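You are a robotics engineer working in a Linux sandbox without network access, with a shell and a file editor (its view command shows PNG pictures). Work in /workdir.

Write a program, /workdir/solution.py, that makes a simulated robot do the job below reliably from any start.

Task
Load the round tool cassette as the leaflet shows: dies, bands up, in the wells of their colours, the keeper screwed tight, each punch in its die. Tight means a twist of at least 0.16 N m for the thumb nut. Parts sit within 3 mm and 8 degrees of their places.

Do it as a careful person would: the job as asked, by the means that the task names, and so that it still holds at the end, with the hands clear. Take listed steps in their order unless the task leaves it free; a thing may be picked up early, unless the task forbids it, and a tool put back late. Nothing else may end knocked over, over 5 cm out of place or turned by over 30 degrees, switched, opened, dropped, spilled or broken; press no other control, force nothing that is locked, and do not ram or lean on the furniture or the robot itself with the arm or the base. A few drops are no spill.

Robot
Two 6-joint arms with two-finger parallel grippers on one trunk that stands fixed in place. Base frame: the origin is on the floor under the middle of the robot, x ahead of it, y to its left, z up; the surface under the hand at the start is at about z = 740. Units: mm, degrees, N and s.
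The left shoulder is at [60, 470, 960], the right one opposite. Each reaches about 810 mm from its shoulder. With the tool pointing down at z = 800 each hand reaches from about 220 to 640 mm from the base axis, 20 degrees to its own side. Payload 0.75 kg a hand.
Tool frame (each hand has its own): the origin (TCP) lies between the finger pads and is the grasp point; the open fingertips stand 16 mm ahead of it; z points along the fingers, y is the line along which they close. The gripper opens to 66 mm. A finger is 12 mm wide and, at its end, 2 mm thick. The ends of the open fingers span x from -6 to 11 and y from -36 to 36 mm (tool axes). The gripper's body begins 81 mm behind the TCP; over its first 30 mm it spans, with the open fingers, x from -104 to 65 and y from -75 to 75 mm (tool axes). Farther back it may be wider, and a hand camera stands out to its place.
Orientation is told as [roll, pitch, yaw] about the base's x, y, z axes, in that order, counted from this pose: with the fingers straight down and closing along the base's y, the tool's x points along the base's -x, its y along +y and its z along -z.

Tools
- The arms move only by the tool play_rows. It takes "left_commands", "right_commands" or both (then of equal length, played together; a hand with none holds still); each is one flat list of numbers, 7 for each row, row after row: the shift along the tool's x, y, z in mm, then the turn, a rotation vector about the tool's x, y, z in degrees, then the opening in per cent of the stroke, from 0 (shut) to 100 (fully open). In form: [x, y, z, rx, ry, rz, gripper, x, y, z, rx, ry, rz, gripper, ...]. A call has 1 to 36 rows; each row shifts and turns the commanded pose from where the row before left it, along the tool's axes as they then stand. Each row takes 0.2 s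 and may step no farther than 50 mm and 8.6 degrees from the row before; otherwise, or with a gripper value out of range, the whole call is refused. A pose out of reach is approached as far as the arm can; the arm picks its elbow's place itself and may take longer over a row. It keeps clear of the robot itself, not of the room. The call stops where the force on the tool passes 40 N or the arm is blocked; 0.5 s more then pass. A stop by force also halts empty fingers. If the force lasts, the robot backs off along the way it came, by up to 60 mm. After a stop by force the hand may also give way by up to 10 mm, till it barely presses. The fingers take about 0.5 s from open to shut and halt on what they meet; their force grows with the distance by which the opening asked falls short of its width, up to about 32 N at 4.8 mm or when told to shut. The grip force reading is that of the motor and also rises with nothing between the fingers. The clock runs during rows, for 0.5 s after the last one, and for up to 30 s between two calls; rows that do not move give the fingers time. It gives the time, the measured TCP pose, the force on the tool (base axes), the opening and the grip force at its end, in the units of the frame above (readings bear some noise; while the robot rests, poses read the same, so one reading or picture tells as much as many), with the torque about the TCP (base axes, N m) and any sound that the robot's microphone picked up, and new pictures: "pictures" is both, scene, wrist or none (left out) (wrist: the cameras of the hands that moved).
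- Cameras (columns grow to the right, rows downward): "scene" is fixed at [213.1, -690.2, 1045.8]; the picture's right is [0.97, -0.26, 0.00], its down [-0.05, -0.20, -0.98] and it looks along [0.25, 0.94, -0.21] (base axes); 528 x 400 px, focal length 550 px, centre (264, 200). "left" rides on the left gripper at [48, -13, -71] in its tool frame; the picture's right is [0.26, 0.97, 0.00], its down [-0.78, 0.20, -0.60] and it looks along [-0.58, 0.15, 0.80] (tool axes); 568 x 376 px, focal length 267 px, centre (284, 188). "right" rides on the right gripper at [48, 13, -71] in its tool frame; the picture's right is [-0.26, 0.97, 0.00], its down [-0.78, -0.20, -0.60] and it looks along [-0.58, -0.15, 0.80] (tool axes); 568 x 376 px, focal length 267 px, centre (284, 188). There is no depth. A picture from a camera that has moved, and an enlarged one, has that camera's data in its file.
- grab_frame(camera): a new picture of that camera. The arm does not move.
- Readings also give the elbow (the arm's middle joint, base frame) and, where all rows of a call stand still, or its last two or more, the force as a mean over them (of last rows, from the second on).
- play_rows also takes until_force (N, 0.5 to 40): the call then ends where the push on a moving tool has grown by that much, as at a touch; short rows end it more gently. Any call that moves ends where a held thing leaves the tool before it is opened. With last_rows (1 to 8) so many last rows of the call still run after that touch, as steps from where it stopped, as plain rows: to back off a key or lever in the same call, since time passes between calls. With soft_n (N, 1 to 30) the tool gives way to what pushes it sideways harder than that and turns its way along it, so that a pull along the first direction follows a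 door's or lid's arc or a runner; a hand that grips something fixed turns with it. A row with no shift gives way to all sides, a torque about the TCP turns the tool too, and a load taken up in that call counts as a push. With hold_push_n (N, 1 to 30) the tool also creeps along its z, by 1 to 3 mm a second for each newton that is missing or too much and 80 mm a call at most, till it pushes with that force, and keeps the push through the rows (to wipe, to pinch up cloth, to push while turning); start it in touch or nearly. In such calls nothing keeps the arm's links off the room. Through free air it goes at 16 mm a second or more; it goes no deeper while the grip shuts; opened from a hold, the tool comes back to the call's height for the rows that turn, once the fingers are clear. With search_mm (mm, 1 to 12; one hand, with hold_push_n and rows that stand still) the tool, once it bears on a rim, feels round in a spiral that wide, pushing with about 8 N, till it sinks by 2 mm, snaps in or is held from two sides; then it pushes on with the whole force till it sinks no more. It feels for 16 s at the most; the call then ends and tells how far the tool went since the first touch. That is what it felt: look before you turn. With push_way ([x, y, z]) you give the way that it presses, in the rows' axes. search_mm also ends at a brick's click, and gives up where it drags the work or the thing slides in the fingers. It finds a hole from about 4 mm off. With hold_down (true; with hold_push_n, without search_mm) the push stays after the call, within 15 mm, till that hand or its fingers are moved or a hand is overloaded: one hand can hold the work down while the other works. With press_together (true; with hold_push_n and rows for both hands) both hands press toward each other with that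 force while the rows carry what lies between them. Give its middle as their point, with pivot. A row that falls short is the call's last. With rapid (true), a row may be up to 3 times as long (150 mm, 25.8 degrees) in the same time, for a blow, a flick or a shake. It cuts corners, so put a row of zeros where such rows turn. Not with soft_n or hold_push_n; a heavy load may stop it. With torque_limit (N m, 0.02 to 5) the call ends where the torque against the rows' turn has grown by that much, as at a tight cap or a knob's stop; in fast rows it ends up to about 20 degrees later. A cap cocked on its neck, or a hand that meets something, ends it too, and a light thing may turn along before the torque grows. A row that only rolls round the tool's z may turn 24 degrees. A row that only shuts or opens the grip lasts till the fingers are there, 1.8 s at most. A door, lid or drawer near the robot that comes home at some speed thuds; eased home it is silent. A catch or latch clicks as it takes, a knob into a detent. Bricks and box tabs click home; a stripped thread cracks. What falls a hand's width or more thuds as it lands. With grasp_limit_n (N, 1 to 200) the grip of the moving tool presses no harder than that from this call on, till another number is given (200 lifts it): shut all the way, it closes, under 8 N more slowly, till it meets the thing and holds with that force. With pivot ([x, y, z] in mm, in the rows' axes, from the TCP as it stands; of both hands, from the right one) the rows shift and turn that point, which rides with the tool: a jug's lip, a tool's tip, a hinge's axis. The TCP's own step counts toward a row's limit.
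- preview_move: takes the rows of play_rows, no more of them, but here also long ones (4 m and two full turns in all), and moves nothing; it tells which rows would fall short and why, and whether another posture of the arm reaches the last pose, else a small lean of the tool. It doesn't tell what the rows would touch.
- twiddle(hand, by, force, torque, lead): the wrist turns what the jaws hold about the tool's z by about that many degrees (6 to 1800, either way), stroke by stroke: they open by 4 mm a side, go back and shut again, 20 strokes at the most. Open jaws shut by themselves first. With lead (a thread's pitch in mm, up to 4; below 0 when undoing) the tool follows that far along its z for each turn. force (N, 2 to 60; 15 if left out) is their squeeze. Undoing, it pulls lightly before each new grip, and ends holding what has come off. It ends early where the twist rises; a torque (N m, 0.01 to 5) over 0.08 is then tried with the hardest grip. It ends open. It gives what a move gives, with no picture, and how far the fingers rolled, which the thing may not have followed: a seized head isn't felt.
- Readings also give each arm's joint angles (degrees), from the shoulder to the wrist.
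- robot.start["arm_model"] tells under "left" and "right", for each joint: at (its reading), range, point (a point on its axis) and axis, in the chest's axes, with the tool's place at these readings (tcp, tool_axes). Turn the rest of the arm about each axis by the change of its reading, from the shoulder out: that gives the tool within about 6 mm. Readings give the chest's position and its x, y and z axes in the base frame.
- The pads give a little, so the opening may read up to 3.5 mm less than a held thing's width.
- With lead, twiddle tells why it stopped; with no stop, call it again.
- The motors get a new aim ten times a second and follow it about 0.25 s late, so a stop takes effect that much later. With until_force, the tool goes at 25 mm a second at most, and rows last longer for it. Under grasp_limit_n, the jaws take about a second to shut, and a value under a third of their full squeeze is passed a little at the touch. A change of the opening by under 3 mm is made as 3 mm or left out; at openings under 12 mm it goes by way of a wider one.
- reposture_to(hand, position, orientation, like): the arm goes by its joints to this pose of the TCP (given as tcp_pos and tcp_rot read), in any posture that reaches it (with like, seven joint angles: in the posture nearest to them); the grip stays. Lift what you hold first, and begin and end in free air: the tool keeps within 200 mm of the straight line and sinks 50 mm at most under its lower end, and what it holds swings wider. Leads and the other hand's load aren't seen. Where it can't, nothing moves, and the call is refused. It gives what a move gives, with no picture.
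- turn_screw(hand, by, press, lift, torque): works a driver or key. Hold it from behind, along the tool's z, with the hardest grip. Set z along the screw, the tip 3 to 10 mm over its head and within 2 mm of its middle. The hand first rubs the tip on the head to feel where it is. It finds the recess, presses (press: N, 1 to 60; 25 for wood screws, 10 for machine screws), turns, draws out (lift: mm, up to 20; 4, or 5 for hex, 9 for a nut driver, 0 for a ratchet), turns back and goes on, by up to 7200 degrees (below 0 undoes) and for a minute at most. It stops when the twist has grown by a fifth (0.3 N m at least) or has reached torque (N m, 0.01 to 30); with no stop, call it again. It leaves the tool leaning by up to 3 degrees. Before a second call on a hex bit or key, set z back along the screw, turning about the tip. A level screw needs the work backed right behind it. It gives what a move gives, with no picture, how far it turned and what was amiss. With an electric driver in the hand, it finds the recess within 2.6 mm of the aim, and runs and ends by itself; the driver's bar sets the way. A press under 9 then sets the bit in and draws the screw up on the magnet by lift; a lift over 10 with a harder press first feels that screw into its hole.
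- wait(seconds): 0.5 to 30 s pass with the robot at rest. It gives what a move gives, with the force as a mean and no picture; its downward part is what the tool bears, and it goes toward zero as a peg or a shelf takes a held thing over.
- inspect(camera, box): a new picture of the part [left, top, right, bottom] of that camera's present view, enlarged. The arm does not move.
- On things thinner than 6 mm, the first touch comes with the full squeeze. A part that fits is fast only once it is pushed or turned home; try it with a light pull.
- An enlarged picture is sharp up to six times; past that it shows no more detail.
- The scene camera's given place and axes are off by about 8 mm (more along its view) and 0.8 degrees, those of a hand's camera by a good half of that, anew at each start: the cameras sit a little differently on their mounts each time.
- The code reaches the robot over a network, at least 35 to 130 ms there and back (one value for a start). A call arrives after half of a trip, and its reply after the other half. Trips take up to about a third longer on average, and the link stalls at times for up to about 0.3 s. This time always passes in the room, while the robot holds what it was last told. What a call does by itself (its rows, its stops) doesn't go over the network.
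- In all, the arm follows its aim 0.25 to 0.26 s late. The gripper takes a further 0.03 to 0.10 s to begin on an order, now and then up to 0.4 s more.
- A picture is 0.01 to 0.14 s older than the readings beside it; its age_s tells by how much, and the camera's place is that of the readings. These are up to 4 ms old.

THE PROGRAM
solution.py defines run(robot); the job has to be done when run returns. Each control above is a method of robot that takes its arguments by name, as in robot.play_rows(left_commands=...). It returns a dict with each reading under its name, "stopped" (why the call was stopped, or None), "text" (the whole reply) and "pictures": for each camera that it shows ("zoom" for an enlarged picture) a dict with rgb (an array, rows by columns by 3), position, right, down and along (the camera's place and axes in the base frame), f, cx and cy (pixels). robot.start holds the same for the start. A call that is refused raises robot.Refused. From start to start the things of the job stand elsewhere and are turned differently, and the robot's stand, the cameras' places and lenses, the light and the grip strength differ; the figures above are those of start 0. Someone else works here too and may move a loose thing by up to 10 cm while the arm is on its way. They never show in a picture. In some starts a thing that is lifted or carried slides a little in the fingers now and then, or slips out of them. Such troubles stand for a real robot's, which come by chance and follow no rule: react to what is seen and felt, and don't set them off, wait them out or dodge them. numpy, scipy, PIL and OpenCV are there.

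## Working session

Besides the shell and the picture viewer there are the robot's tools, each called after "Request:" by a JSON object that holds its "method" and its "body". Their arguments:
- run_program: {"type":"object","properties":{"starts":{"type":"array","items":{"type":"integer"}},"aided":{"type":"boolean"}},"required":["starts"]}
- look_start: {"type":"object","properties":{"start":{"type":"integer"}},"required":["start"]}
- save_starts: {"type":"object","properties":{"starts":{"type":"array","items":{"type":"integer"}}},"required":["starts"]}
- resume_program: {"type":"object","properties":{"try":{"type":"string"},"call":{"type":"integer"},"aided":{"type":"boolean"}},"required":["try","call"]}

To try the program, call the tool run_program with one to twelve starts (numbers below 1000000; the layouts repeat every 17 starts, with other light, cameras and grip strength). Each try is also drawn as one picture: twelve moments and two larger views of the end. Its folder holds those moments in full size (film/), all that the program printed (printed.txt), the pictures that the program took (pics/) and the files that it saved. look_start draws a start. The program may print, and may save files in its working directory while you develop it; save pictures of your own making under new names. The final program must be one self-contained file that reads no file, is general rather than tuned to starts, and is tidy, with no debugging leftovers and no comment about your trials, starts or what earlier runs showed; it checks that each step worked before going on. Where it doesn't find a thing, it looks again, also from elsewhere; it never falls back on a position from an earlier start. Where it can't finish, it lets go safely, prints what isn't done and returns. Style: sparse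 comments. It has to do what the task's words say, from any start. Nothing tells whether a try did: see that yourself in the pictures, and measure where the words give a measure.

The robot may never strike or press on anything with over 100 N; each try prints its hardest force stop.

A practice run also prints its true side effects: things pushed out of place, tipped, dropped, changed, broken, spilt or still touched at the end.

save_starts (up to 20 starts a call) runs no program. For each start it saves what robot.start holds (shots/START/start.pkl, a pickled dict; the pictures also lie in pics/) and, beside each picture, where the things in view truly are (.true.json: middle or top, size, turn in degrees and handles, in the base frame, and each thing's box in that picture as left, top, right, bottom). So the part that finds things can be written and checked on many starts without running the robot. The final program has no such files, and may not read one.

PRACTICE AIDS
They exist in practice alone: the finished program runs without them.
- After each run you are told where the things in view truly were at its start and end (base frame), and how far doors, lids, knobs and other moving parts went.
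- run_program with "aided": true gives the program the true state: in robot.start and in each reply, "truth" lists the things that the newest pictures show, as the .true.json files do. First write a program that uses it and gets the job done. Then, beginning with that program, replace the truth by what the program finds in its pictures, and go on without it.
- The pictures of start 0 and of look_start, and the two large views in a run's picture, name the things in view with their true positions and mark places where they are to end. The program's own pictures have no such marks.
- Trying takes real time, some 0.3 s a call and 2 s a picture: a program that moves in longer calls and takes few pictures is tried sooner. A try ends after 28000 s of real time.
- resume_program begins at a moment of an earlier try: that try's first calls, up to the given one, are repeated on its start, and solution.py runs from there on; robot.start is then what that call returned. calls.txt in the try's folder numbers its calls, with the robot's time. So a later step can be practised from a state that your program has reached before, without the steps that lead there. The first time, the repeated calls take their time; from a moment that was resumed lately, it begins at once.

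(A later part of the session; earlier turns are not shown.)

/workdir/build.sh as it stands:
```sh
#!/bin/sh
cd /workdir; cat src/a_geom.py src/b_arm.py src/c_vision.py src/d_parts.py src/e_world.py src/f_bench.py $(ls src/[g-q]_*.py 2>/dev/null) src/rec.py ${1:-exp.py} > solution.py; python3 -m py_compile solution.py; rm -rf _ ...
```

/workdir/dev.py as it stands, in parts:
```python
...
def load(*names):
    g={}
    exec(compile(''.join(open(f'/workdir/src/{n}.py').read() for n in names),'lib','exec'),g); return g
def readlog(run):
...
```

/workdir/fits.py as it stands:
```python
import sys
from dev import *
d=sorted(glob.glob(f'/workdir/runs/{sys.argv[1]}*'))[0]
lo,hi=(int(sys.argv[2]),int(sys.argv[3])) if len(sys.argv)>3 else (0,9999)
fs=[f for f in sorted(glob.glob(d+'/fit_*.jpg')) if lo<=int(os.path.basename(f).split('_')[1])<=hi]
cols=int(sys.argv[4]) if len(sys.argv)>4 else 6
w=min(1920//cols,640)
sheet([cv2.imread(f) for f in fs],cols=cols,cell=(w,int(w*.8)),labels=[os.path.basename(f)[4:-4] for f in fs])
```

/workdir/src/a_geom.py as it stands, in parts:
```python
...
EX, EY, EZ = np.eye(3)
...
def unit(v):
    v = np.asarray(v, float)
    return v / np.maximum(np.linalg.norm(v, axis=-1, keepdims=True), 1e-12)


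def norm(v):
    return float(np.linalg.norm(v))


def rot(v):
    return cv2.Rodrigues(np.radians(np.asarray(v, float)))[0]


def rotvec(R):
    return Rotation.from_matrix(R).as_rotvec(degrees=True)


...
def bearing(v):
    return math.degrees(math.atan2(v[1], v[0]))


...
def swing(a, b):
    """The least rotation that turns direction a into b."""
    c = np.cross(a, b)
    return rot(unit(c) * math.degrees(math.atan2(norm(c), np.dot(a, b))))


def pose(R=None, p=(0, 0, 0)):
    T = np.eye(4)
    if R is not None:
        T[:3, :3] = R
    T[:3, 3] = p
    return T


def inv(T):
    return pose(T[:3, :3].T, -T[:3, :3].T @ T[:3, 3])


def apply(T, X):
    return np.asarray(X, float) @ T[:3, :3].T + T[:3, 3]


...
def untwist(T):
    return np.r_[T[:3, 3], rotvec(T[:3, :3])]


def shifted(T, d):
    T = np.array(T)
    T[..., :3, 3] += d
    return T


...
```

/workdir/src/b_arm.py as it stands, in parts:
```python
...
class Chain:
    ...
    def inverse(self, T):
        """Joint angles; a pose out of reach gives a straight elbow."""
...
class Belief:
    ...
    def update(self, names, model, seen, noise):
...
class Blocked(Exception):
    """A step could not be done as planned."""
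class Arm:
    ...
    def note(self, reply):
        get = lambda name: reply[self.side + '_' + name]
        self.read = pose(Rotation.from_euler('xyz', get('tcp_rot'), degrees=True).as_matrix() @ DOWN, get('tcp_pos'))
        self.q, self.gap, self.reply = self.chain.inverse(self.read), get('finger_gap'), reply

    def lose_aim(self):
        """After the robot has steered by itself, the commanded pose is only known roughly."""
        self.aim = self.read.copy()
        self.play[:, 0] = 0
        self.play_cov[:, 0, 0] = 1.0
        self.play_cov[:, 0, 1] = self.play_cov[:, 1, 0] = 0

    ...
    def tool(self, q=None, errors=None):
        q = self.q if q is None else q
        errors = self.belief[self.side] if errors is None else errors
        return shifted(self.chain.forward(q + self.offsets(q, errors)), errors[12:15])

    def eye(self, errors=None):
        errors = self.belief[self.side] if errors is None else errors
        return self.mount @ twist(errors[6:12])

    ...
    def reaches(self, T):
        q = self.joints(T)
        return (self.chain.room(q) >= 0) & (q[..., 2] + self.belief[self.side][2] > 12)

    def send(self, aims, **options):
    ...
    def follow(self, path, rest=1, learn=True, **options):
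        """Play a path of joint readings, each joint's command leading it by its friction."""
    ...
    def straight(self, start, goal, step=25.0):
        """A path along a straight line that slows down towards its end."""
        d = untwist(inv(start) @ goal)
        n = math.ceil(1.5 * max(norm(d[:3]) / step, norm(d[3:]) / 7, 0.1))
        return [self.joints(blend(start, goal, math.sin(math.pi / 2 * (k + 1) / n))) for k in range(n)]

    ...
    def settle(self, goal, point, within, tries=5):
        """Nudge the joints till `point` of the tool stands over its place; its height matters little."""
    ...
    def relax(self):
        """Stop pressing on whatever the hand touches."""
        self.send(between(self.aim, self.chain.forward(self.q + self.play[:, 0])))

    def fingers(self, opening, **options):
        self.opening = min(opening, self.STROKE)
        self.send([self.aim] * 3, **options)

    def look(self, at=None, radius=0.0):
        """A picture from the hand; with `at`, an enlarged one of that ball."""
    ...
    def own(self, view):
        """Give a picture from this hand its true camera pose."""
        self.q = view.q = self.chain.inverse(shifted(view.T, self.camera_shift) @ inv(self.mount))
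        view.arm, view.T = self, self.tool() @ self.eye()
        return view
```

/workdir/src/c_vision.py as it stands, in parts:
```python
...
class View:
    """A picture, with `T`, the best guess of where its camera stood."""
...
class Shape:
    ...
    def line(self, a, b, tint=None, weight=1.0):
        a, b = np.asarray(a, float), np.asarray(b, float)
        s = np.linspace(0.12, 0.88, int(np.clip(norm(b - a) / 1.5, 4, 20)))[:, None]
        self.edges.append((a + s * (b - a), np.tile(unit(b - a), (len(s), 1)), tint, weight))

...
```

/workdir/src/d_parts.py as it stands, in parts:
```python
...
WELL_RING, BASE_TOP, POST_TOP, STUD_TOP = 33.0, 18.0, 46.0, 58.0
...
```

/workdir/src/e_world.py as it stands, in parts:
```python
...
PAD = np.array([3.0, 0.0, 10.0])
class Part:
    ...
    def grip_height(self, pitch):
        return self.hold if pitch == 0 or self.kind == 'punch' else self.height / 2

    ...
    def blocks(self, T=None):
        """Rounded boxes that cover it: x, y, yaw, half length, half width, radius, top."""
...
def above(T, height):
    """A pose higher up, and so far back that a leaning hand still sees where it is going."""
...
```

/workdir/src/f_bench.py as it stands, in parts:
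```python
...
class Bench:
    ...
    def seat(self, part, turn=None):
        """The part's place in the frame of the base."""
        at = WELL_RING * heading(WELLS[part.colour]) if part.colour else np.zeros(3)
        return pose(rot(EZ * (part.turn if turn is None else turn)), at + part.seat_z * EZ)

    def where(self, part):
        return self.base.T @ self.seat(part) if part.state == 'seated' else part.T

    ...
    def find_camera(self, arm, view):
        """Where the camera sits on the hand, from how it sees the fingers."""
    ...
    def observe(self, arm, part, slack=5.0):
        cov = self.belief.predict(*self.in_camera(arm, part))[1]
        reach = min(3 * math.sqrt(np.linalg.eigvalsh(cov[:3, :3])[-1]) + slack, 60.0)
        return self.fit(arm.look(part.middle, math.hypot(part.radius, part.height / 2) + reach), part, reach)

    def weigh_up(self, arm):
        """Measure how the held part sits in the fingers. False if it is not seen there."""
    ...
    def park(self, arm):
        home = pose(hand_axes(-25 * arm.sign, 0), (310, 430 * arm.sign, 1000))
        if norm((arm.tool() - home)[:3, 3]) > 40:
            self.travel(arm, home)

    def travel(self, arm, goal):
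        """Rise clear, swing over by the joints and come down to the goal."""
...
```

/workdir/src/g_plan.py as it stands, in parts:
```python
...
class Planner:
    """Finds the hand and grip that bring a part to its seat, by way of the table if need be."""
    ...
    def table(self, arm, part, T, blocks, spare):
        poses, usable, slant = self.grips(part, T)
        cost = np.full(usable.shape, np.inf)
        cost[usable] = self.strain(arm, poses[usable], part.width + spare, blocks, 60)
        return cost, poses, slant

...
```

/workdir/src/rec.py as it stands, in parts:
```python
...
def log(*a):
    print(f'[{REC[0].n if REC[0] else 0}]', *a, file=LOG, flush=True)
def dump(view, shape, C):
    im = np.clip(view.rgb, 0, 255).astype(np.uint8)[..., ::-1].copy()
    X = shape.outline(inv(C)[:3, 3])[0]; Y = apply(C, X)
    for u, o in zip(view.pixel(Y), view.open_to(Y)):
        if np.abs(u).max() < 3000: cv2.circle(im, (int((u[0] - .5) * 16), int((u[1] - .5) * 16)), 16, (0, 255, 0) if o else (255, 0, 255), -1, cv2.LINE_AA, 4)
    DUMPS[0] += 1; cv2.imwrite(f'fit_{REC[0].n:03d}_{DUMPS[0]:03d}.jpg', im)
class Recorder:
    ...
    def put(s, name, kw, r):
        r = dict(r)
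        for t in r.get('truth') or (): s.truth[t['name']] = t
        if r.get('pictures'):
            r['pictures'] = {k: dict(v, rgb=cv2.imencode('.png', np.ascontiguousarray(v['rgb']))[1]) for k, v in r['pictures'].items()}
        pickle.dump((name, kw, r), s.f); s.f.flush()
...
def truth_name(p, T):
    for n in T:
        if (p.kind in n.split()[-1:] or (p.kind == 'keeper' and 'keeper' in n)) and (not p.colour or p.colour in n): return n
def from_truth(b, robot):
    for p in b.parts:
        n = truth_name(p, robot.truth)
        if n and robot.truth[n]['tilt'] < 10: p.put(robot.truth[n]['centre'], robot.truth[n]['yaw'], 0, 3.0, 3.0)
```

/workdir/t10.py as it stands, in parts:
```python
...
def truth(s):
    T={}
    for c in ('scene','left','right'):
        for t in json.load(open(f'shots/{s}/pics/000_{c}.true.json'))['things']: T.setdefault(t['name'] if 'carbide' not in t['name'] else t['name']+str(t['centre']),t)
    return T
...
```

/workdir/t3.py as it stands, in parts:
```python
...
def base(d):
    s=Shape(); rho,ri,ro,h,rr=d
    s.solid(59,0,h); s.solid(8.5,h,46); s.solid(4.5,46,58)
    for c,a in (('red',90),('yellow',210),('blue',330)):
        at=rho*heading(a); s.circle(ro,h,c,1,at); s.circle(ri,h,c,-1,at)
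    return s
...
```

```bash
cd /workdir && cat > src/h_job.py <<'E'
# ---------------------------------------------------------------- the job

PITCH, TORQUE = 1.25, 0.25


class Job(Bench):
    """Loads the cassette, one part after the other."""

    def __init__(self, robot):
        super().__init__(robot)
        self.planner = Planner(self)

    def use(self, arm):
        for other in self.arms:
            if other is not arm:
                self.park(other)

    def lookout(self, arm, T, target, rise):
        """A pose over T from which the hand's camera has the target well in view."""
        T = above(T, rise)
        back = max(apply(inv(T), target)[0] - 5, 0) / max(math.hypot(T[0, 0], T[1, 0]), 0.5)
        T = shifted(T, min(back, 70) * unit(T[:3, 0] * (1, 1, 0)))
        inward = unit((arm.chain.shoulder - T[:3, 3]) * (1, 1, 0))
        return next((U for U in (shifted(T, k * inward) for k in range(0, 60, 10)) if arm.reaches(U)), T)

    def pick(self, part):
        """Take the part. Gives the hand, and where to rest the part if it can't go straight to its seat."""
        for _ in range(4):
            arm, T, opening, rest = self.planner.pick(part)
            self.use(arm)
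            arm.opening, before = opening, part.T
            self.travel(arm, self.lookout(arm, T, part.middle, 85))
            if not self.observe(arm, part):
                part.state = 'lost'
                raise Blocked(f'the {part.name} is not where it was')
            moved = untwist(inv(before) @ part.T)
            if norm(moved[:3]) < 8 and (norm(moved[3:]) < 8 or not (part.period or part.pitch)):
                break
        turn = lambda: bearing(part.T[:3, 2]) - bearing(before[:3, 2]) if part.pitch == 90 else 0.0
        at = part.grip_height(part.pitch) * EZ
        axes = lambda: rot(EZ * turn()) @ T[:3, :3]
        goal = lambda: pose(axes(), apply(part.T, at) - axes() @ part.pad)
        clear = max(block[6] for block in part.blocks()) - apply(part.T, at)[2] + 18
        arm.line(above(goal(), clear))
        if not self.observe(arm, part, 3.0):
            part.state = 'lost'
            raise Blocked(f'the {part.name} is not where it was')
        arm.line(goal(), 12)
        log('at grip', apply(goal(), PAD) - apply(arm.tool(), PAD))
        arm.settle(goal(), PAD, 1.5, 3)
        arm.fingers(0.0)
        if abs(arm.gap + 0.7 - part.width) > 3.0:
            arm.fingers(opening)
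            arm.line(above(goal(), 60))
            raise Blocked(f'the fingers did not close on the {part.name}')
        grasp = inv(arm.tool()) @ part.T
        square = swing(grasp[:3, 2], unit(grasp[:3, 2] * (1, 0, 1))) @ grasp[:3, :3]
        arm.grasp = pose(square, apply(grasp, at) * (1, 0, 1) - square @ at)
        arm.load, part.state = part, 'held'
        lifted = shifted(arm.tool(), 15 * EZ)
        arm.follow(arm.straight(arm.tool(), lifted, 12)[:-1] + arm.straight(lifted, above(goal(), 45)))
        if not self.weigh_up(arm):
            raise Blocked(f'the {part.name} is not seen in the hand')
        return arm, rest

    def release(self, arm, spare):
        part = arm.load
        arm.relax()
        T = arm.tool() @ arm.grasp
        arm.fingers(part.width + spare)
        arm.load = None
        return T

    def withdraw(self, arm, part, rise=55.0):
        start = arm.tool()
        lifted = shifted(start, (part.height - part.hold + 14) * EZ)
        arm.follow(arm.straight(start, lifted, 15)[:-1] + arm.straight(lifted, self.lookout(arm, start, self.where(part)[:3, 3], rise)))

    def set_down(self, arm, rest):
        """Stand or lay the held part on the table."""
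        part = arm.load
        pitch = round(math.degrees(math.acos(np.clip(rest[2, 2], -1, 1))) / 90) * 90
        places = [rest @ pose(rot(EZ * a)) for a in range(0, 360, 10)]
        n = self.planner.put(arm, places)
        if n is None:
            raise Blocked(f'there is no way to set the {part.name} down')
        goal = lambda: places[n] @ inv(arm.grasp)
        self.travel(arm, above(goal(), 45))
        if not self.weigh_up(arm):
            raise Blocked(f'the {part.name} is not seen in the hand')
        arm.line(shifted(goal(), 8 * EZ), 12)
        arm.line(shifted(goal(), -4 * EZ), 4, learn=False)
        log('down', untwist(inv(places[n]) @ arm.tool() @ arm.grasp))
        T = self.release(arm, 16)
        part.put(T[:3, 3], bearing(T[:3, 2] if pitch == 90 else T[:3, 0]), pitch, 2.0, 4.0)
        self.withdraw(arm, part)
        if not self.observe(arm, part):
            part.state = 'lost'

    def turns(self, part):
        """The turns about its axis at which the part fits its seat."""
        if part is self.punches['yellow']:
            return self.dies['yellow'].turn + np.arange(0, 360, 60)
        return np.arange(0, 360, part.period or 10)

    def hover(self, arm, goal, height):
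        """Come down to `height` over the goal, again if the part's foot ends up to one side."""
        T, foot = shifted(goal, height * EZ), arm.grasp[:3, 3]
        for again in range(4):
            if again:
                arm.line(shifted(T, 14 * EZ), 14, rest=0)
            arm.line(T, 8)
            miss = apply(T, foot) - apply(arm.tool(), foot)
            log('hover', miss, rotvec(T[:3, :3] @ arm.tool()[:3, :3].T))
            if norm(miss[:2]) < 0.7 + 0.15 * again:
                break

    def insert(self, arm):
        part = arm.load
        turns = self.turns(part)
        n = self.planner.put(arm, [self.base.T @ self.seat(part, turn) for turn in turns])
        if n is None:
            raise Blocked(f'the {part.name} does not go in as it is held')
        part.turn = turns[n]
        goal = lambda: self.base.T @ self.seat(part) @ inv(arm.grasp)
        depth = part.mouth_z - part.seat_z
        left = lambda: apply(inv(self.base.T @ self.seat(part)) @ arm.tool(), arm.grasp[:3, 3])
        target = lambda: apply(self.base.T @ self.seat(part), depth * EZ)
        self.travel(arm, self.lookout(arm, goal(), target(), STUD_TOP - part.seat_z + 22))
        for attempt in range(3):
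            seen = self.observe(arm, self.base)
            self.weigh_up(arm)
            arm.line(shifted(goal(), (depth + 17) * EZ))
            self.observe(arm, self.base)
            self.hover(arm, goal(), depth + 3)
            if part is self.nut:
                arm.line(shifted(goal(), (depth - 7) * EZ), 4, learn=False)
                log('nut on', left())
                return
            arm.line(shifted(goal(), -5 * EZ), 5, learn=False)
            log('pushed', left(), arm.reply[arm.side + '_force'])
            if left()[2] < 3:
                break
            self.weigh_up(arm)
            arm.line(shifted(goal(), (depth + 25) * EZ))
        else:
            raise Blocked(f'the {part.name} does not go in')
        self.release(arm, 9)
        part.state = 'seated'
        self.withdraw(arm, part)
        self.observe(arm, self.base)

    def install(self, part):
        for _ in range(4):
            arm, rest = self.pick(part)
            if rest is None:
                self.insert(arm)
                return arm
            self.set_down(arm, rest)


E
cat >> src/rec.py <<'E'
def save_state(b):
    d = dict(belief=b.belief.__dict__, start={k: v for k, v in b.robot.start.items() if k != 'truth'}, truth=b.robot.truth, n=b.robot.n,
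             arms=[{k: (v.name if k == 'load' and v else v) for k, v in a.__dict__.items() if k not in ('robot', 'belief', 'chain', 'reply')} for a in b.arms],
             parts=[{k: v for k, v in p.__dict__.items() if k not in ('belief', 'shape')} for p in b.parts])
    pickle.dump(d, open(f'state_{b.robot.n:03d}.pkl', 'wb')); log('state saved')
def load_state(robot, path):
    d = pickle.load(open(path, 'rb')); now = robot.start; robot.start = d['start']; robot.n = d['n']; robot.truth = d['truth']
    b = Job(robot); b.belief.__dict__.update(d['belief'])
    for p, s in zip(b.parts, d['parts']): p.__dict__.update({k: s[k] for k in ('pitch', 'turn', 'state')})
    for a, s in zip(b.arms, d['arms']):
        a.__dict__.update(s); a.load = next((p for p in b.parts if p.name == s['load']), None)
    return b
def tell(b, *parts):
    for p in parts:
        t = b.robot.truth[truth_name(p, b.robot.truth)]; T = b.where(p) if p.state != 'lost' else np.eye(4)
        log('TRUTH', p.name, t['centre'], t['yaw'], t['tilt'], t['foot_top_z'], '| believed', p.state, apply(T, p.height / 2 * EZ), round(bearing(T[:3, 0])))
def text(r):
    return ' | '.join(l for l in r['text'].split('\n') if not any(k in l for k in ('chest', 'elbow', 'joint angles', 'joints allow')))


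E
cat > exp.py <<'E'
def run(robot):
    robot = Recorder(robot)
    b = Job(robot); from_truth(b, robot)
    for arm in b.arms:
        b.find_camera(arm, arm.own(View(robot.start['pictures'][arm.side], arm.gains)))
        arm.fingers(24)
        b.find_camera(arm, arm.look(apply(arm.tool(), [3, 0, 0]), 36))
    for p in [*b.dies.values(), b.keeper]:
        b.install(p); tell(b, p, b.base); save_state(b)
    arm = b.install(b.nut); save_state(b)
    b.observe(arm, b.base); tell(b, b.nut)
    r = robot.twiddle(hand=arm.side, by=720, force=15, torque=0.25, lead=1.25); arm.note(r); arm.lose_aim(); log(text(r))
    arm.load = None
    b.observe(arm, b.base); tell(b, b.nut, b.base)
E
./build.sh
```

```text
(no output)
```

Request:
{"method": "run_program", "body": {"starts": [0], "aided": true}}

```text
start 0: the program ran to its end; ended at 216 s after 139 calls; force stops 0; side effects: cas nut is still touched; picture: runs/009_start0/film.png
truly, at the start (base frame, mm): cassette base middle [383.0, 162.0, 769.0], turned -79.0 degrees; red upsetting die middle [601.0, 350.0, 753.0], turned -82.0 degrees; red upsetting punch middle [398.0, 34.0, 771.0], turned -154.0 degrees; yellow hexagon die middle [434.0, 295.0, 753.0], turned 125.0 degrees; yellow hexagon punch middle [566.0, 153.0, 771.0], turned -117.0 degrees; blue piercing die middle [502.0, 150.0, 753.0], turned -172.0 degrees; blue piercing punch middle [492.0, -163.0, 771.0], turned 17.0 degrees; keeper disc middle [351.0, -77.0, 748.0], turned -176.0 degrees; thumb nut middle [580.0, -153.0, 748.0], turned 156.0 degrees; punch stand middle [510.0, -35.0, 752.0], turned -90.0 degrees; carbide segment middle [345.0, -287.0, 754.0], turned 110.0 degrees; carbide segment middle [410.0, -287.0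, 754.0], turned -110.0 degrees; carbide segment middle [475.0, -287.0, 754.0], turned 40.0 degrees; carbide segment middle [345.0, -345.0, 754.0], turned -10.0 degrees; carbide segment middle [410.0, -345.0, 754.0], turned 10.0 degrees; carbide segment middle [475.0, -345.0, 754.0], turned 175.0 degrees
truly, at the end (base frame, mm): cassette base middle [383.0, 162.0, 769.0], turned -79.0 degrees; red upsetting die middle [416.0, 169.0, 759.0], turned 40.0 degrees; red upsetting punch middle [398.0, 34.0, 771.0], turned -154.0 degrees; yellow hexagon die middle [362.0, 187.0, 759.0], turned 102.0 degrees; yellow hexagon punch middle [566.0, 153.0, 771.0], turned -117.0 degrees; blue piercing die middle [373.0, 131.0, 759.0], turned 140.0 degrees; blue piercing punch middle [492.0, -163.0, 771.0], turned 17.0 degrees; keeper disc middle [383.0, 162.0, 780.0], turned 160.0 degrees; thumb nut middle [383.0, 162.0, 804.0], turned 55.0 degrees; punch stand middle [510.0, -35.0, 752.0], turned -90.0 degrees; carbide segment middle [345.0, -345.0, 754.0], turned -10.0 degrees; flanged casing middle [415.0, -470.0, 757.0], turned -90.0 degrees; carbide segment middle [410.0, -345.0, 754.0], turned 10.0 degrees; carbide segment middle [345.0, -287.0, 754.0], turned 110.0 degrees; carbide segment middle [475.0, -345.0, 754.0], turned 175.0 degrees; clamp ring middle [415.0, -595.0, 748.0], turned -70.0 degrees
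```

```bash
cd /workdir; cat $(ls -d runs/* | tail -1)/log.txt
```

```text
[0] camera left 0.86 [-2.3   0.49 -4.1  -0.06  0.08 -0.1 ]
[2] camera left 0.86 [-2.5   0.39 -4.28 -0.14  0.19 -0.14]
[2] camera right 0.86 [-0.28 -1.72  5.64 -0.1  -0.35  0.  ]
[4] camera right 0.82 [-0.06 -1.72  5.74 -0.1  -0.5   0.03]
[4] plan red die left cost 1.9 lean -10 yaw -150 open 56.0 rest None
[4] travel right [ 310. -430. 1000.] level 0 room 222.8 rows 11
[5] travel left [596.94 347.65 856.33] level 0 room 28.3 rows 22
[7] fit red die 0.6 miss [-1.02  3.79 -0.27  0.95  2.07 -2.05] surprise 1.0
[9] fit red die 0.67 miss [ 0.22 -0.45  0.27  0.9  -0.19 -0.5 ] surprise 2.1
[10] at grip [-0.88  1.73 -0.67]
[15] held red die 0.73 [-0.18  0.28  0.38 -0.33  0.15 -0.02] gap 33.3
[15] travel left [419.73 166.03 850.5 ] level 0 room 0.4 rows 18
[17] fit base 0.85 miss [ 2.28  0.45 -1.28  0.49  0.52  1.63] surprise 1.4
[18] held red die 0.74 [ 0.06 -0.07 -0.05  0.   -0.08  0.  ] gap 33.3
[20] fit base 0.84 miss [-0.08  0.04 -0.08  0.03  0.09  0.02] surprise 0.6
[21] hover [-0.18  0.33 -1.19] [0.35 0.17 0.24]
[22] pushed [ 0.44 -0.64 -0.27] [-19.0, 13.4, 8.9]
[26] fit base 0.76 miss [ 0.13  0.28 -0.26  0.26 -0.5   0.03] surprise 2.4
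[26] TRUTH red die [416.0, 169.0, 759.0] 40.0 0 [746.0, 772.0] | believed seated [415.55 169.59 759.49] 41
[26] TRUTH base [383.0, 162.0, 769.0] -79.0 0 [740.0, 798.0] | believed loose [383.12 163.45 769.49] -79
[26] state saved
[26] plan yellow die left cost 0.0 lean 0 yaw -20 open 56.0 rest None
[26] travel left [436.82 293.97 857.  ] level 0 room 3.0 rows 6
[28] fit yellow die 0.62 miss [-0.56  1.12 -0.29 -0.09 -0.03 -1.07] surprise 0.6
[30] fit yellow die 0.61 miss [ 0.18 -0.19  0.39 -0.03  0.04 -0.48] surprise 1.2
[31] at grip [0.44 0.05 1.  ]
[34] held yellow die 0.66 [ 0.04  0.1   0.22 -0.04  0.16  2.86] gap 33.3
[34] travel left [362.92 186.48 850.77] level 110 room 0.9 rows 7
[36] fit base 0.59 miss [ 0.42  0.35  0.08  0.34  0.28 -0.14] surprise 1.5
[37] held yellow die 0.65 [-0.11 -0.16 -0.32 -0.01 -0.02 -5.48] gap 33.3
[39] fit base 0.73 miss [ 0.01  0.19 -0.09 -0.23 -0.03  0.16] surprise 1.4
[40] hover [ 1.3  -0.16  1.28] [ 0.02 -0.2  -0.07]
[42] hover [ 0.5   0.53 -0.03] [-0.   -0.06  0.43]
[43] pushed [-0.41 -0.58 -0.53] [-0.8, 1.5, 13.9]
[47] fit base 0.64 miss [ 0.14  0.04 -0.46  0.24 -0.25  0.06] surprise 1.8
[47] TRUTH yellow die [362.0, 187.0, 759.0] 102.0 0 [746.0, 772.0] | believed seated [361.15 188.41 759.55] 101
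[47] TRUTH base [383.0, 162.0, 769.0] -79.0 0 [740.0, 798.0] | believed loose [382.64 163.36 769.55] -79
[47] state saved
[47] plan blue die left cost 0.1 lean 0 yaw -30 open 56.0 rest None
[47] travel left [504.6 148.5 857. ] level 110 room 3.9 rows 6
[49] fit blue die 0.69 miss [-0.31 -0.09 -0.22 -0.06  0.17  0.01] surprise 0.7
[51] fit blue die 0.7 miss [-0.08 -0.14 -0.15 -0.07  0.13 -0.18] surprise 0.9
[52] at grip [0.2  0.79 0.08]
[55] held blue die 0.72 [-0.05  0.14 -0.07  0.41 -0.06 -0.  ] gap 33.3
[55] travel left [372.24 129.33 852.18] level 110 room 1.4 rows 9
[57] fit base 0.72 miss [ 0.06 -0.56 -0.02  0.22 -0.51  0.01] surprise 2.6
[58] held blue die 0.77 [ 0.05  0.   -0.09 -0.04 -0.11 -0.01] gap 33.3
[60] fit base 0.67 miss [-0.2  -0.09  0.05  0.17 -0.26  0.02] surprise 1.9
[61] hover [-0.53  0.91  0.  ] [ 0.31  0.02 -0.23]
[63] hover [ 0.55 -0.27 -0.72] [ 0.02 -0.04 -0.04]
[64] pushed [-0.63  0.15 -0.23] [-1.0, 2.6, 12.7]
[68] fit base 0.7 miss [ 0.17  0.03 -0.3   0.26 -0.48 -0.05] surprise 2.3
[68] TRUTH blue die [373.0, 131.0, 759.0] 140.0 0 [746.0, 772.0] | believed seated [372.21 131.88 759.48] 141
[68] TRUTH base [383.0, 162.0, 769.0] -79.0 0 [740.0, 798.0] | believed loose [382.96 163.08 769.48] -79
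[68] state saved
[68] plan keeper left cost 1.4 lean 15 yaw -50 open 48.0 rest None
[68] travel left [336.86 -60.14 849.94] level 0 room 2.5 rows 7
[70] fit keeper 0.78 miss [-0.67  0.93 -1.   -0.22 -0.42  0.6 ] surprise 2.2
[72] fit keeper 0.73 miss [-0.08 -0.05 -0.   -0.19 -0.13  0.05] surprise 1.2
[73] at grip [-0.53  0.48 -0.02]
[76] held keeper 0.67 [-0.11  0.17  0.03  0.46  0.03  0.01] gap 25.2
[76] travel left [380.08 172.58 845.17] level 110 room 4.3 rows 10
[78] fit base 0.14 miss [ 0.31  0.25  0.08 -0.03  0.74  0.35] surprise 2.3
[79] held keeper 0.68 [ 0.04 -0.08 -0.08 -0.07  0.04 -0.05] gap 25.2
[81] fit base 0.12 miss [ 0.55  0.24  0.81  0.08 -0.4   0.16] surprise 1.6
[82] hover [-1.01  1.49 -3.27] [0.2  0.39 0.11]
[84] hover [-0.66  0.32 -0.25] [ 0.09  0.05 -0.01]
[85] pushed [-3.    2.92  8.1 ] [-4.8, 5.2, 23.6]
[86] held keeper 0.32 [ 1.44 -1.53  1.31 -4.9  -4.96  0.55] gap 25.2
[88] fit base 0.12 miss [ 1.79  0.63  0.81  0.4  -0.53 -0.  ] surprise 2.9
[89] held keeper 0.31 [ 1.85 -2.45  1.91 -4.37 -4.26 -1.26] gap 25.2
[91] fit base 0.1 miss [ 1.63  0.65  0.79 -0.5  -0.69  0.17] surprise 2.7
[92] hover [0.29 0.68 0.45] [ 0.03 -0.07  0.01]
[94] hover [-0.56 -0.37  0.04] [-0.1  -0.01 -0.02]
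[95] pushed [-0.09  0.24 -3.13] [-2.7, 2.7, 8.1]
[99] fit base 0.73 miss [ 1.1   0.58  0.82 -0.02  0.32 -0.38] surprise 3.2
[99] TRUTH keeper [382.0, 163.0, 780.0] 160.0 0 [772.0, 789.0] | believed seated [383.33 162.8  781.05] 161
[99] TRUTH base [382.0, 163.0, 769.0] -79.0 0 [740.0, 798.0] | believed loose [383.33 162.8  769.55] -79
[99] state saved
[99] plan nut right cost 4.7 lean 20 yaw 40 open 52.0 rest [270.  60. 740.]
[99] travel left [ 310.  430. 1000.] level 0 room 72.9 rows 10
[100] travel right [ 556.82 -172.45  845.74] level 0 room 14.4 rows 12
[102] fit nut 0.66 miss [-0.61 -2.66 -4.71  2.21  1.65  2.74] surprise 1.7
[104] fit nut 0.72 miss [-0.25  0.09  0.7  -0.14 -0.23 -1.13] surprise 1.2
[105] at grip [-0.21 -0.59  0.14]
[108] held nut 0.69 [-0.48 -1.33 -0.7  -0.56  0.41 -0.06] gap 29.1
[108] travel right [267.53  54.43 806.01] level 110 room 3.0 rows 14
[110] held nut 0.71 [ 0.01  0.02  0.07 -0.11  0.1  -0.01] gap 29.1
[112] down [ 0.2  -1.08 -0.98 -0.37 -0.06 -0.19]
[116] fit nut 0.7 miss [-0.79 -0.93 -0.5   0.22 -0.35  0.34] surprise 1.3
[116] plan nut left cost 0.0 lean 0 yaw -60 open 52.0 rest None
[116] travel right [ 310. -430. 1000.] level 0 room 40.9 rows 16
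[117] travel left [270.99  60.6  846.21] level 0 room 56.5 rows 13
[119] fit nut 0.77 miss [-0.81  4.85 -5.05 -0.51 -0.76  0.12] surprise 5.6
[121] fit nut 0.79 miss [ 0.35  0.23  1.42 -0.47 -0.27 -0.03] surprise 4.2
[122] at grip [ 1.36 -2.37  1.75]
[127] held nut 0.73 [ 0.18  0.35 -1.27  0.61  0.7  -0.01] gap 29.1
[127] travel left [384.8  162.17 842.51] level 110 room 3.0 rows 7
[129] fit base 0.72 miss [ 1.18  1.26  1.49  0.33 -0.3   0.07] surprise 2.9
[130] held nut 0.74 [ 0.02  0.02  0.05  0.07 -0.03 -0.06] gap 29.1
[132] fit base 0.7 miss [ 0.26  0.29  0.28  0.22 -0.17 -0.12] surprise 1.8
[133] hover [-0.13  1.27 -0.35] [-0.02 -0.    0.12]
[135] hover [-0.05  0.34 -0.77] [ 0.32  0.37 -0.04]
[136] nut on [0.13 0.26 9.37]
[136] state saved
[137] fit base 0.71 miss [-0.49 -0.34  0.28  0.15 -0.09 -0.14] surprise 3.3
[137] TRUTH nut [383.0, 163.0, 805.0] -161.0 0 [797.0, 813.0] | believed held [269.59  67.33 750.72] -180
[138] clock: 215.3 | left_tcp_pos: [381.1, 165.5, 818.8] | left_tcp_rot: [0.8, -3.6, 171.9] | left_force: [-4.8, 5.0, 0.0] | left_torque: [-0.35, -0.27, 0.13] | left_finger_gap: 29.4 | left_finger_force: 16.3 | right_tcp_pos: [302.3, -427.4, 1004.5] | right_tcp_rot: [2.8, -2.8, 22.7] | right_force: [1.7, 0.9, -0.5] | right_torque: [-0.01, 0.0, 0.0] | right_finger_gap: 46.0 | right_finger_force: 0.1 | fingers rolled: 153.0 | strokes: 5 | stopped: the arm has no room for the strokes
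[139] fit base 0.66 miss [-0.86 -0.46  0.24  0.03  0.16  0.28] surprise 3.2
[139] TRUTH nut [383.0, 162.0, 804.0] 55.0 0 [796.0, 812.0] | believed held [269.52  67.58 750.75] -180
[139] TRUTH base [383.0, 162.0, 769.0] -79.0 0 [740.0, 798.0] | believed loose [383.05 163.04 768.44] -79
```

```bash
cd /workdir && python3 - <<'E'
from dev import *
L=readlog('009')
for k in (84,85,94,95,136,138): 
    r=L[k][2]; print(k,L[k][0],r['clock'],r['left_tcp_pos'],r['left_tcp_rot'],r['left_joint angles'],r.get("left joints allow a turn about the tool's z of"), r['left_force'],r['left_torque'])
print([k for k in L[138][2]])
print(L[0][2]['arm_model']['left']['range'])
E
python3 fits.py 009 70 139; tail -4 runs/009_start0/calls.txt
```

```text
84 play_rows 110.6 [385.7, 164.3, 817.7] [-1.8, -15.4, -70.6] [39.0, 24.5, 0.0, 106.9, 15.7, 37.5, -43.4] [130.0, -220.0] [1.8, -1.5, 4.4] [0.18, 0.36, -0.09]
85 play_rows 112.8 [387.0, 161.5, 808.5] [-1.5, -16.4, -70.1] [39.1, 25.6, 0.0, 107.4, 17.0, 34.8, -44.2] [130.0, -220.0] [-4.8, 5.2, 23.6] [0.28, 0.67, -0.08]
94 play_rows 120.9 [385.6, 164.9, 817.4] [-1.8, -15.2, -70.6] [39.0, 24.5, 0.0, 106.9, 15.5, 37.5, -43.3] [130.0, -220.0] [1.0, -1.7, 4.5] [0.24, 0.36, -0.15]
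95 play_rows 123.1 [385.3, 164.6, 797.2] [-1.7, -15.3, -70.4] [39.0, 27.0, 0.0, 107.5, 16.7, 34.4, -44.5] [130.0, -220.0] [-2.7, 2.7, 8.1] [0.18, 0.18, -0.1]
136 play_rows 183.6 [383.3, 164.9, 824.0] [-2.6, 2.0, -38.2] [42.1, 29.9, 0.0, 93.8, 3.2, 58.2, 2.2] [170.0, -170.0] [-13.1, 13.0, 14.1] [0.03, -0.15, 0.0]
138 twiddle 215.3 [381.1, 165.5, 818.8] [0.8, -3.6, 171.9] [42.3, 30.6, 0.0, 93.9, 3.1, 58.0, -147.6] None [-4.8, 5.0, 0.0] [-0.35, -0.27, 0.13]
['stopped', 'text', 'clock', 'left_tcp_pos', 'left_tcp_rot', 'left_force', 'left_torque', 'left_finger_gap', 'left_finger_force', 'left_joint angles', 'left_elbow', 'right_tcp_pos', 'right_tcp_rot', 'right_force', 'right_torque', 'right_finger_gap', 'right_finger_force', 'right_joint angles', 'right_elbow', 'chest position', 'chest axes', 'fingers rolled', 'strokes', 'truth', 'pictures']
[[-175.0, 175.0], [-104.0, 70.0], [0.0, 0.0], [2.0, 178.0], [-175.0, 175.0], [-105.0, 126.0], [-175.0, 175.0]]
136 183.6 s play_rows
137 183.8 s inspect
138 215.3 s twiddle
139 215.4 s inspect
```

View /workdir/tmp/m.png

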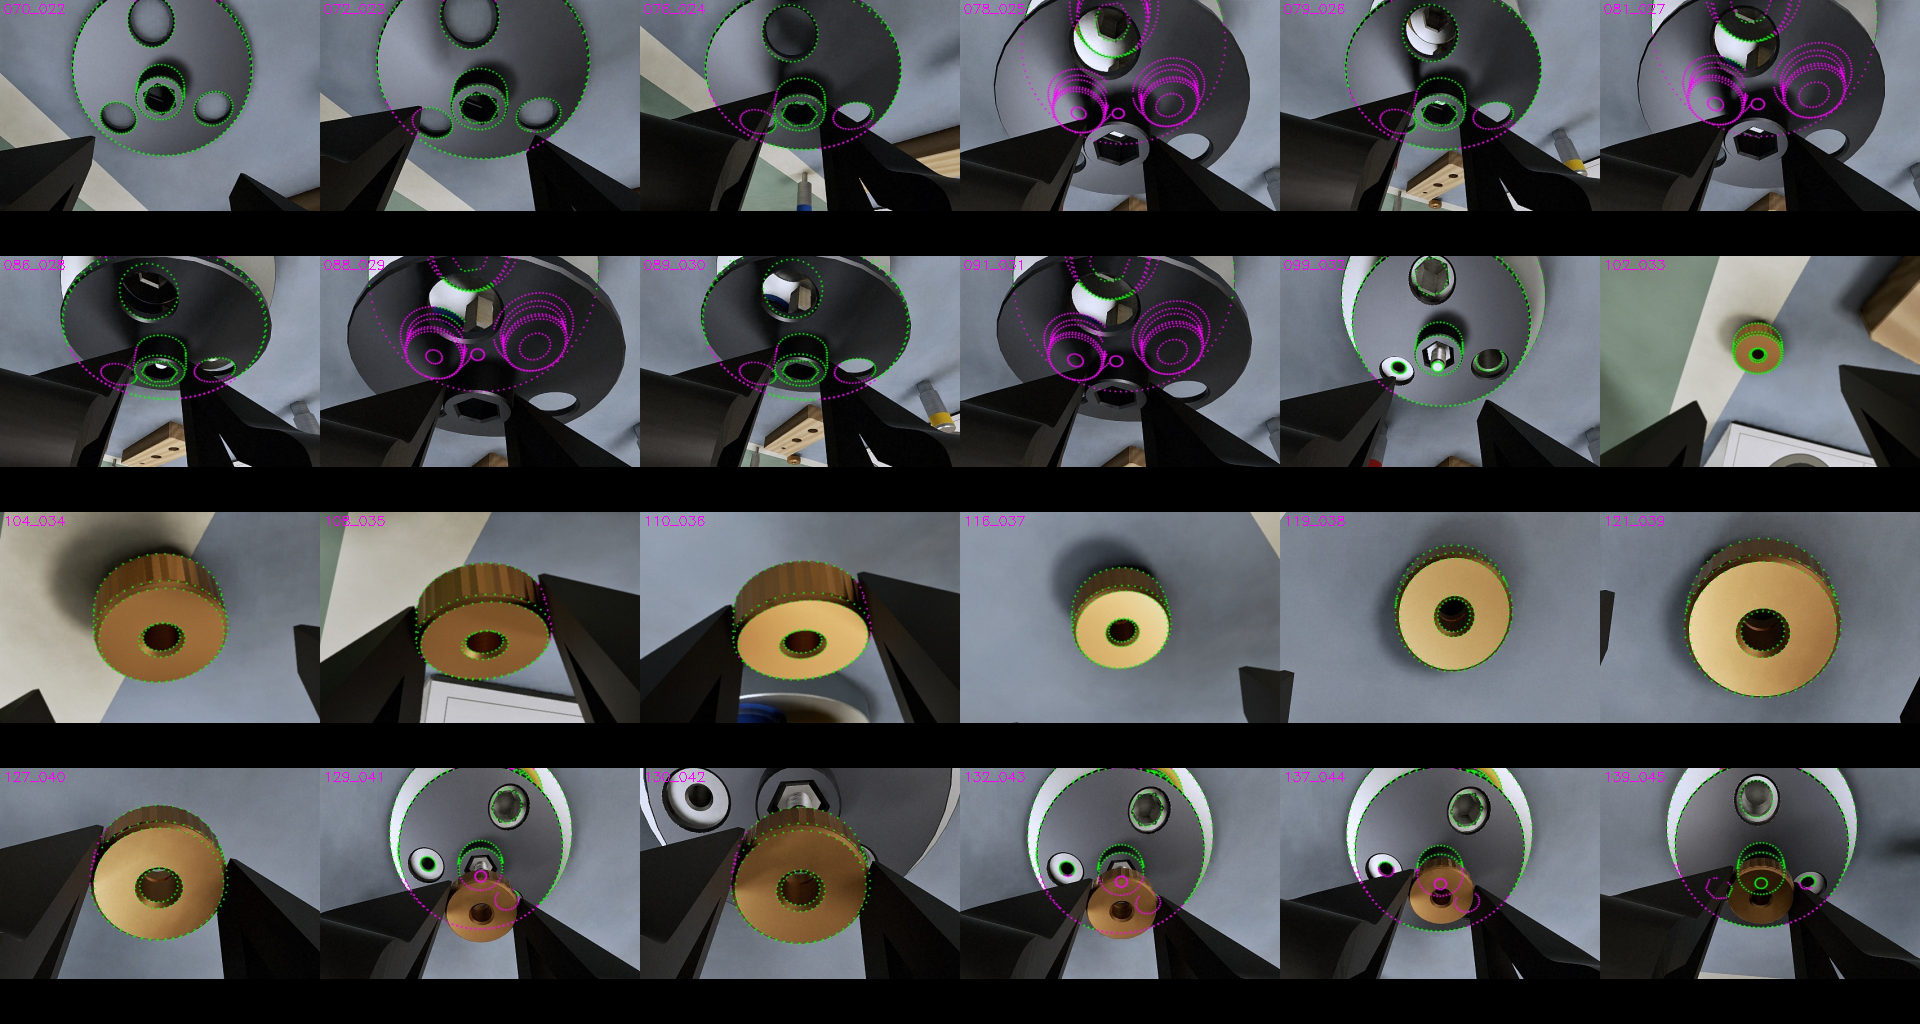

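View /workdir/runs/009_start0/film.png

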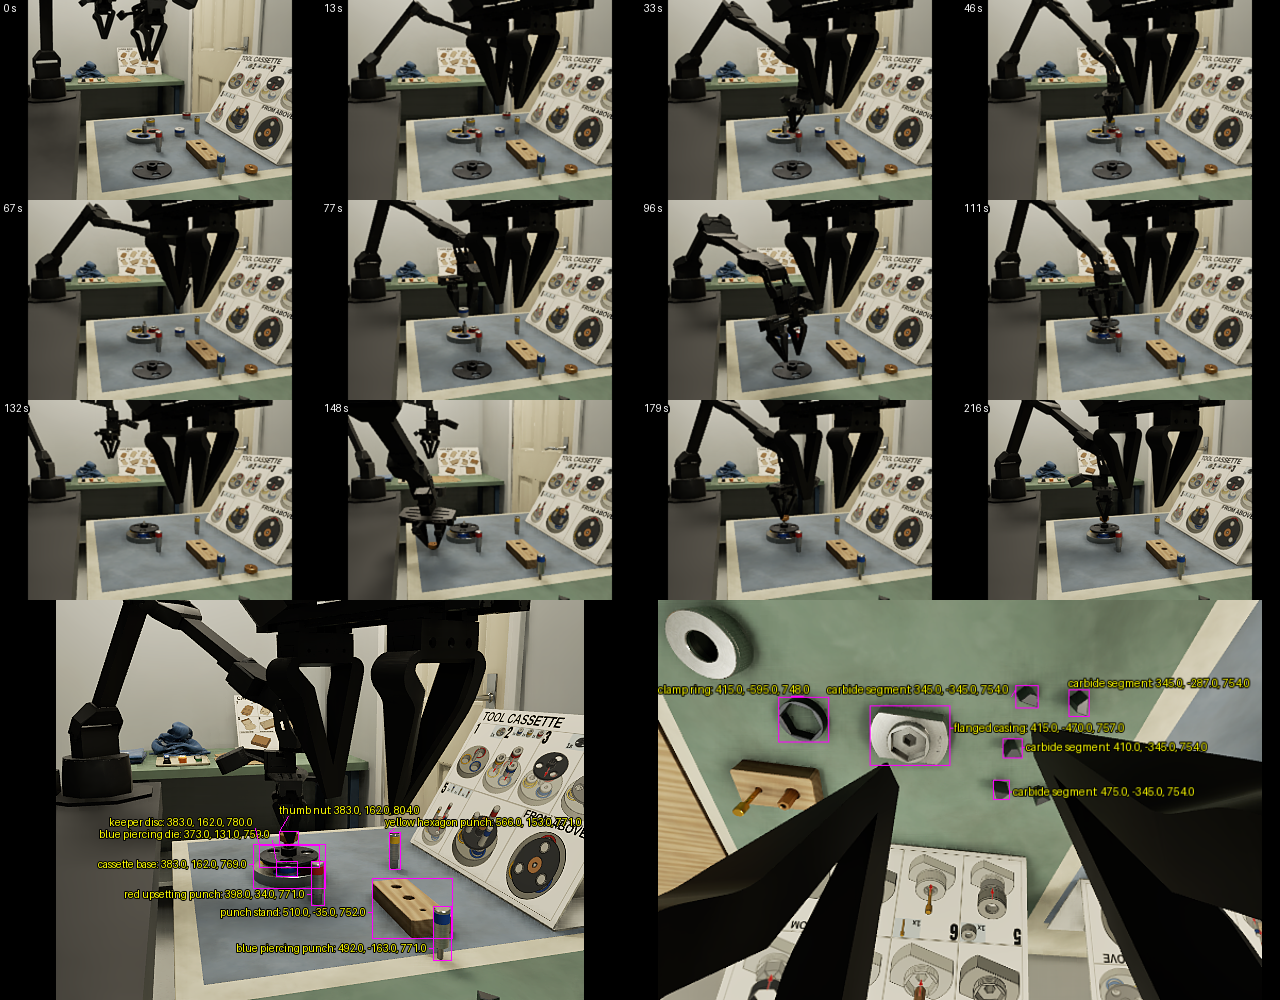

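```bash
cd /workdir && cat > exp.py <<'E'
def run(robot):
    robot = Recorder(robot)
    b = load_state(robot, '/workdir/runs/009_start0/state_136.pkl')
    arm = b.arms[0]; arm.note(robot.wait(seconds=0.5))
    def roll(to, **kw):
        d = to - arm.chain.inverse(arm.aim)[5]; n = math.ceil(abs(d) / 23.9)
        T0 = arm.aim
        try: arm.send([T0 @ pose(rot(EZ * d * (k + 1) / n)) for k in range(n)] + [T0 @ pose(rot(EZ * d))] * 2, **kw)
        except Blocked as e: log(e); return False
        finally: log('roll', to, 'q', arm.q, 'tool', arm.tool()[:3, 3], 'T', arm.reply['left_torque'], 'F', arm.reply['left_force'], 'gap', arm.gap, 't', arm.reply['clock'])
        return True
    log('q', arm.q, arm.chain.inverse(arm.aim))
    roll(160); arm.relax()
    for k in range(12):
        arm.fingers(40); roll(-160); arm.fingers(0)
        robot.inspect(camera='left', box=[180, 40, 400, 240]); tell(b, b.nut, b.base)
        if not roll(160, torque_limit=0.15): break
        arm.aim = arm.aim
        arm.line(shifted(arm.tool(), -1.0 * EZ), learn=False)
    robot.inspect(camera='left', box=[180, 40, 400, 240]); tell(b, b.nut, b.base)
    save_state(b)
E
./build.sh
```

```text
(no output)
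```

Request:
{"method": "resume_program", "body": {"try": "runs/009_start0", "call": 136, "aided": true}}

```text
start 0: the program ran to its end; ended at 276 s after 45 calls; force stops 0; side effects: cas nut is still touched; picture: runs/010_start0/film.png
truly, at the start (base frame, mm): cassette base middle [383.0, 162.0, 769.0], turned -79.0 degrees; red upsetting die middle [601.0, 350.0, 753.0], turned -82.0 degrees; red upsetting punch middle [398.0, 34.0, 771.0], turned -154.0 degrees; yellow hexagon die middle [434.0, 295.0, 753.0], turned 125.0 degrees; yellow hexagon punch middle [566.0, 153.0, 771.0], turned -117.0 degrees; blue piercing die middle [502.0, 150.0, 753.0], turned -172.0 degrees; blue piercing punch middle [492.0, -163.0, 771.0], turned 17.0 degrees; keeper disc middle [351.0, -77.0, 748.0], turned -176.0 degrees; thumb nut middle [580.0, -153.0, 748.0], turned 156.0 degrees; punch stand middle [510.0, -35.0, 752.0], turned -90.0 degrees; carbide segment middle [345.0, -287.0, 754.0], turned 110.0 degrees; carbide segment middle [410.0, -287.0, 754.0], turned -110.0 degrees; carbide segment middle [475.0, -287.0, 754.0], turned 40.0 degrees; carbide segment middle [345.0, -345.0, 754.0], turned -10.0 degrees; carbide segment middle [410.0, -345.0, 754.0], turned 10.0 degrees; carbide segment middle [475.0, -345.0, 754.0], turned 175.0 degrees
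truly, at the end (base frame, mm): cassette base middle [384.0, 162.0, 769.0], turned -81.0 degrees; red upsetting die middle [417.0, 167.0, 759.0], turned 38.0 degrees; red upsetting punch middle [398.0, 34.0, 771.0], turned -154.0 degrees; yellow hexagon die middle [364.0, 187.0, 759.0], turned 100.0 degrees; yellow hexagon punch middle [566.0, 153.0, 771.0], turned -117.0 degrees; blue piercing die middle [373.0, 131.0, 759.0], turned 138.0 degrees; blue piercing punch middle [492.0, -163.0, 771.0], turned 17.0 degrees; keeper disc middle [384.0, 162.0, 780.0], turned 158.0 degrees; thumb nut middle [384.0, 162.0, 797.0], turned -151.0 degrees; punch stand middle [510.0, -35.0, 752.0], turned -90.0 degrees; carbide segment middle [345.0, -345.0, 754.0], turned -10.0 degrees; flanged casing middle [415.0, -470.0, 757.0], turned -90.0 degrees; carbide segment middle [410.0, -345.0, 754.0], turned 10.0 degrees; carbide segment middle [345.0, -287.0, 754.0], turned 110.0 degrees; carbide segment middle [475.0, -345.0, 754.0], turned 175.0 degrees; clamp ring middle [415.0, -595.0, 748.0], turned -70.0 degrees
```

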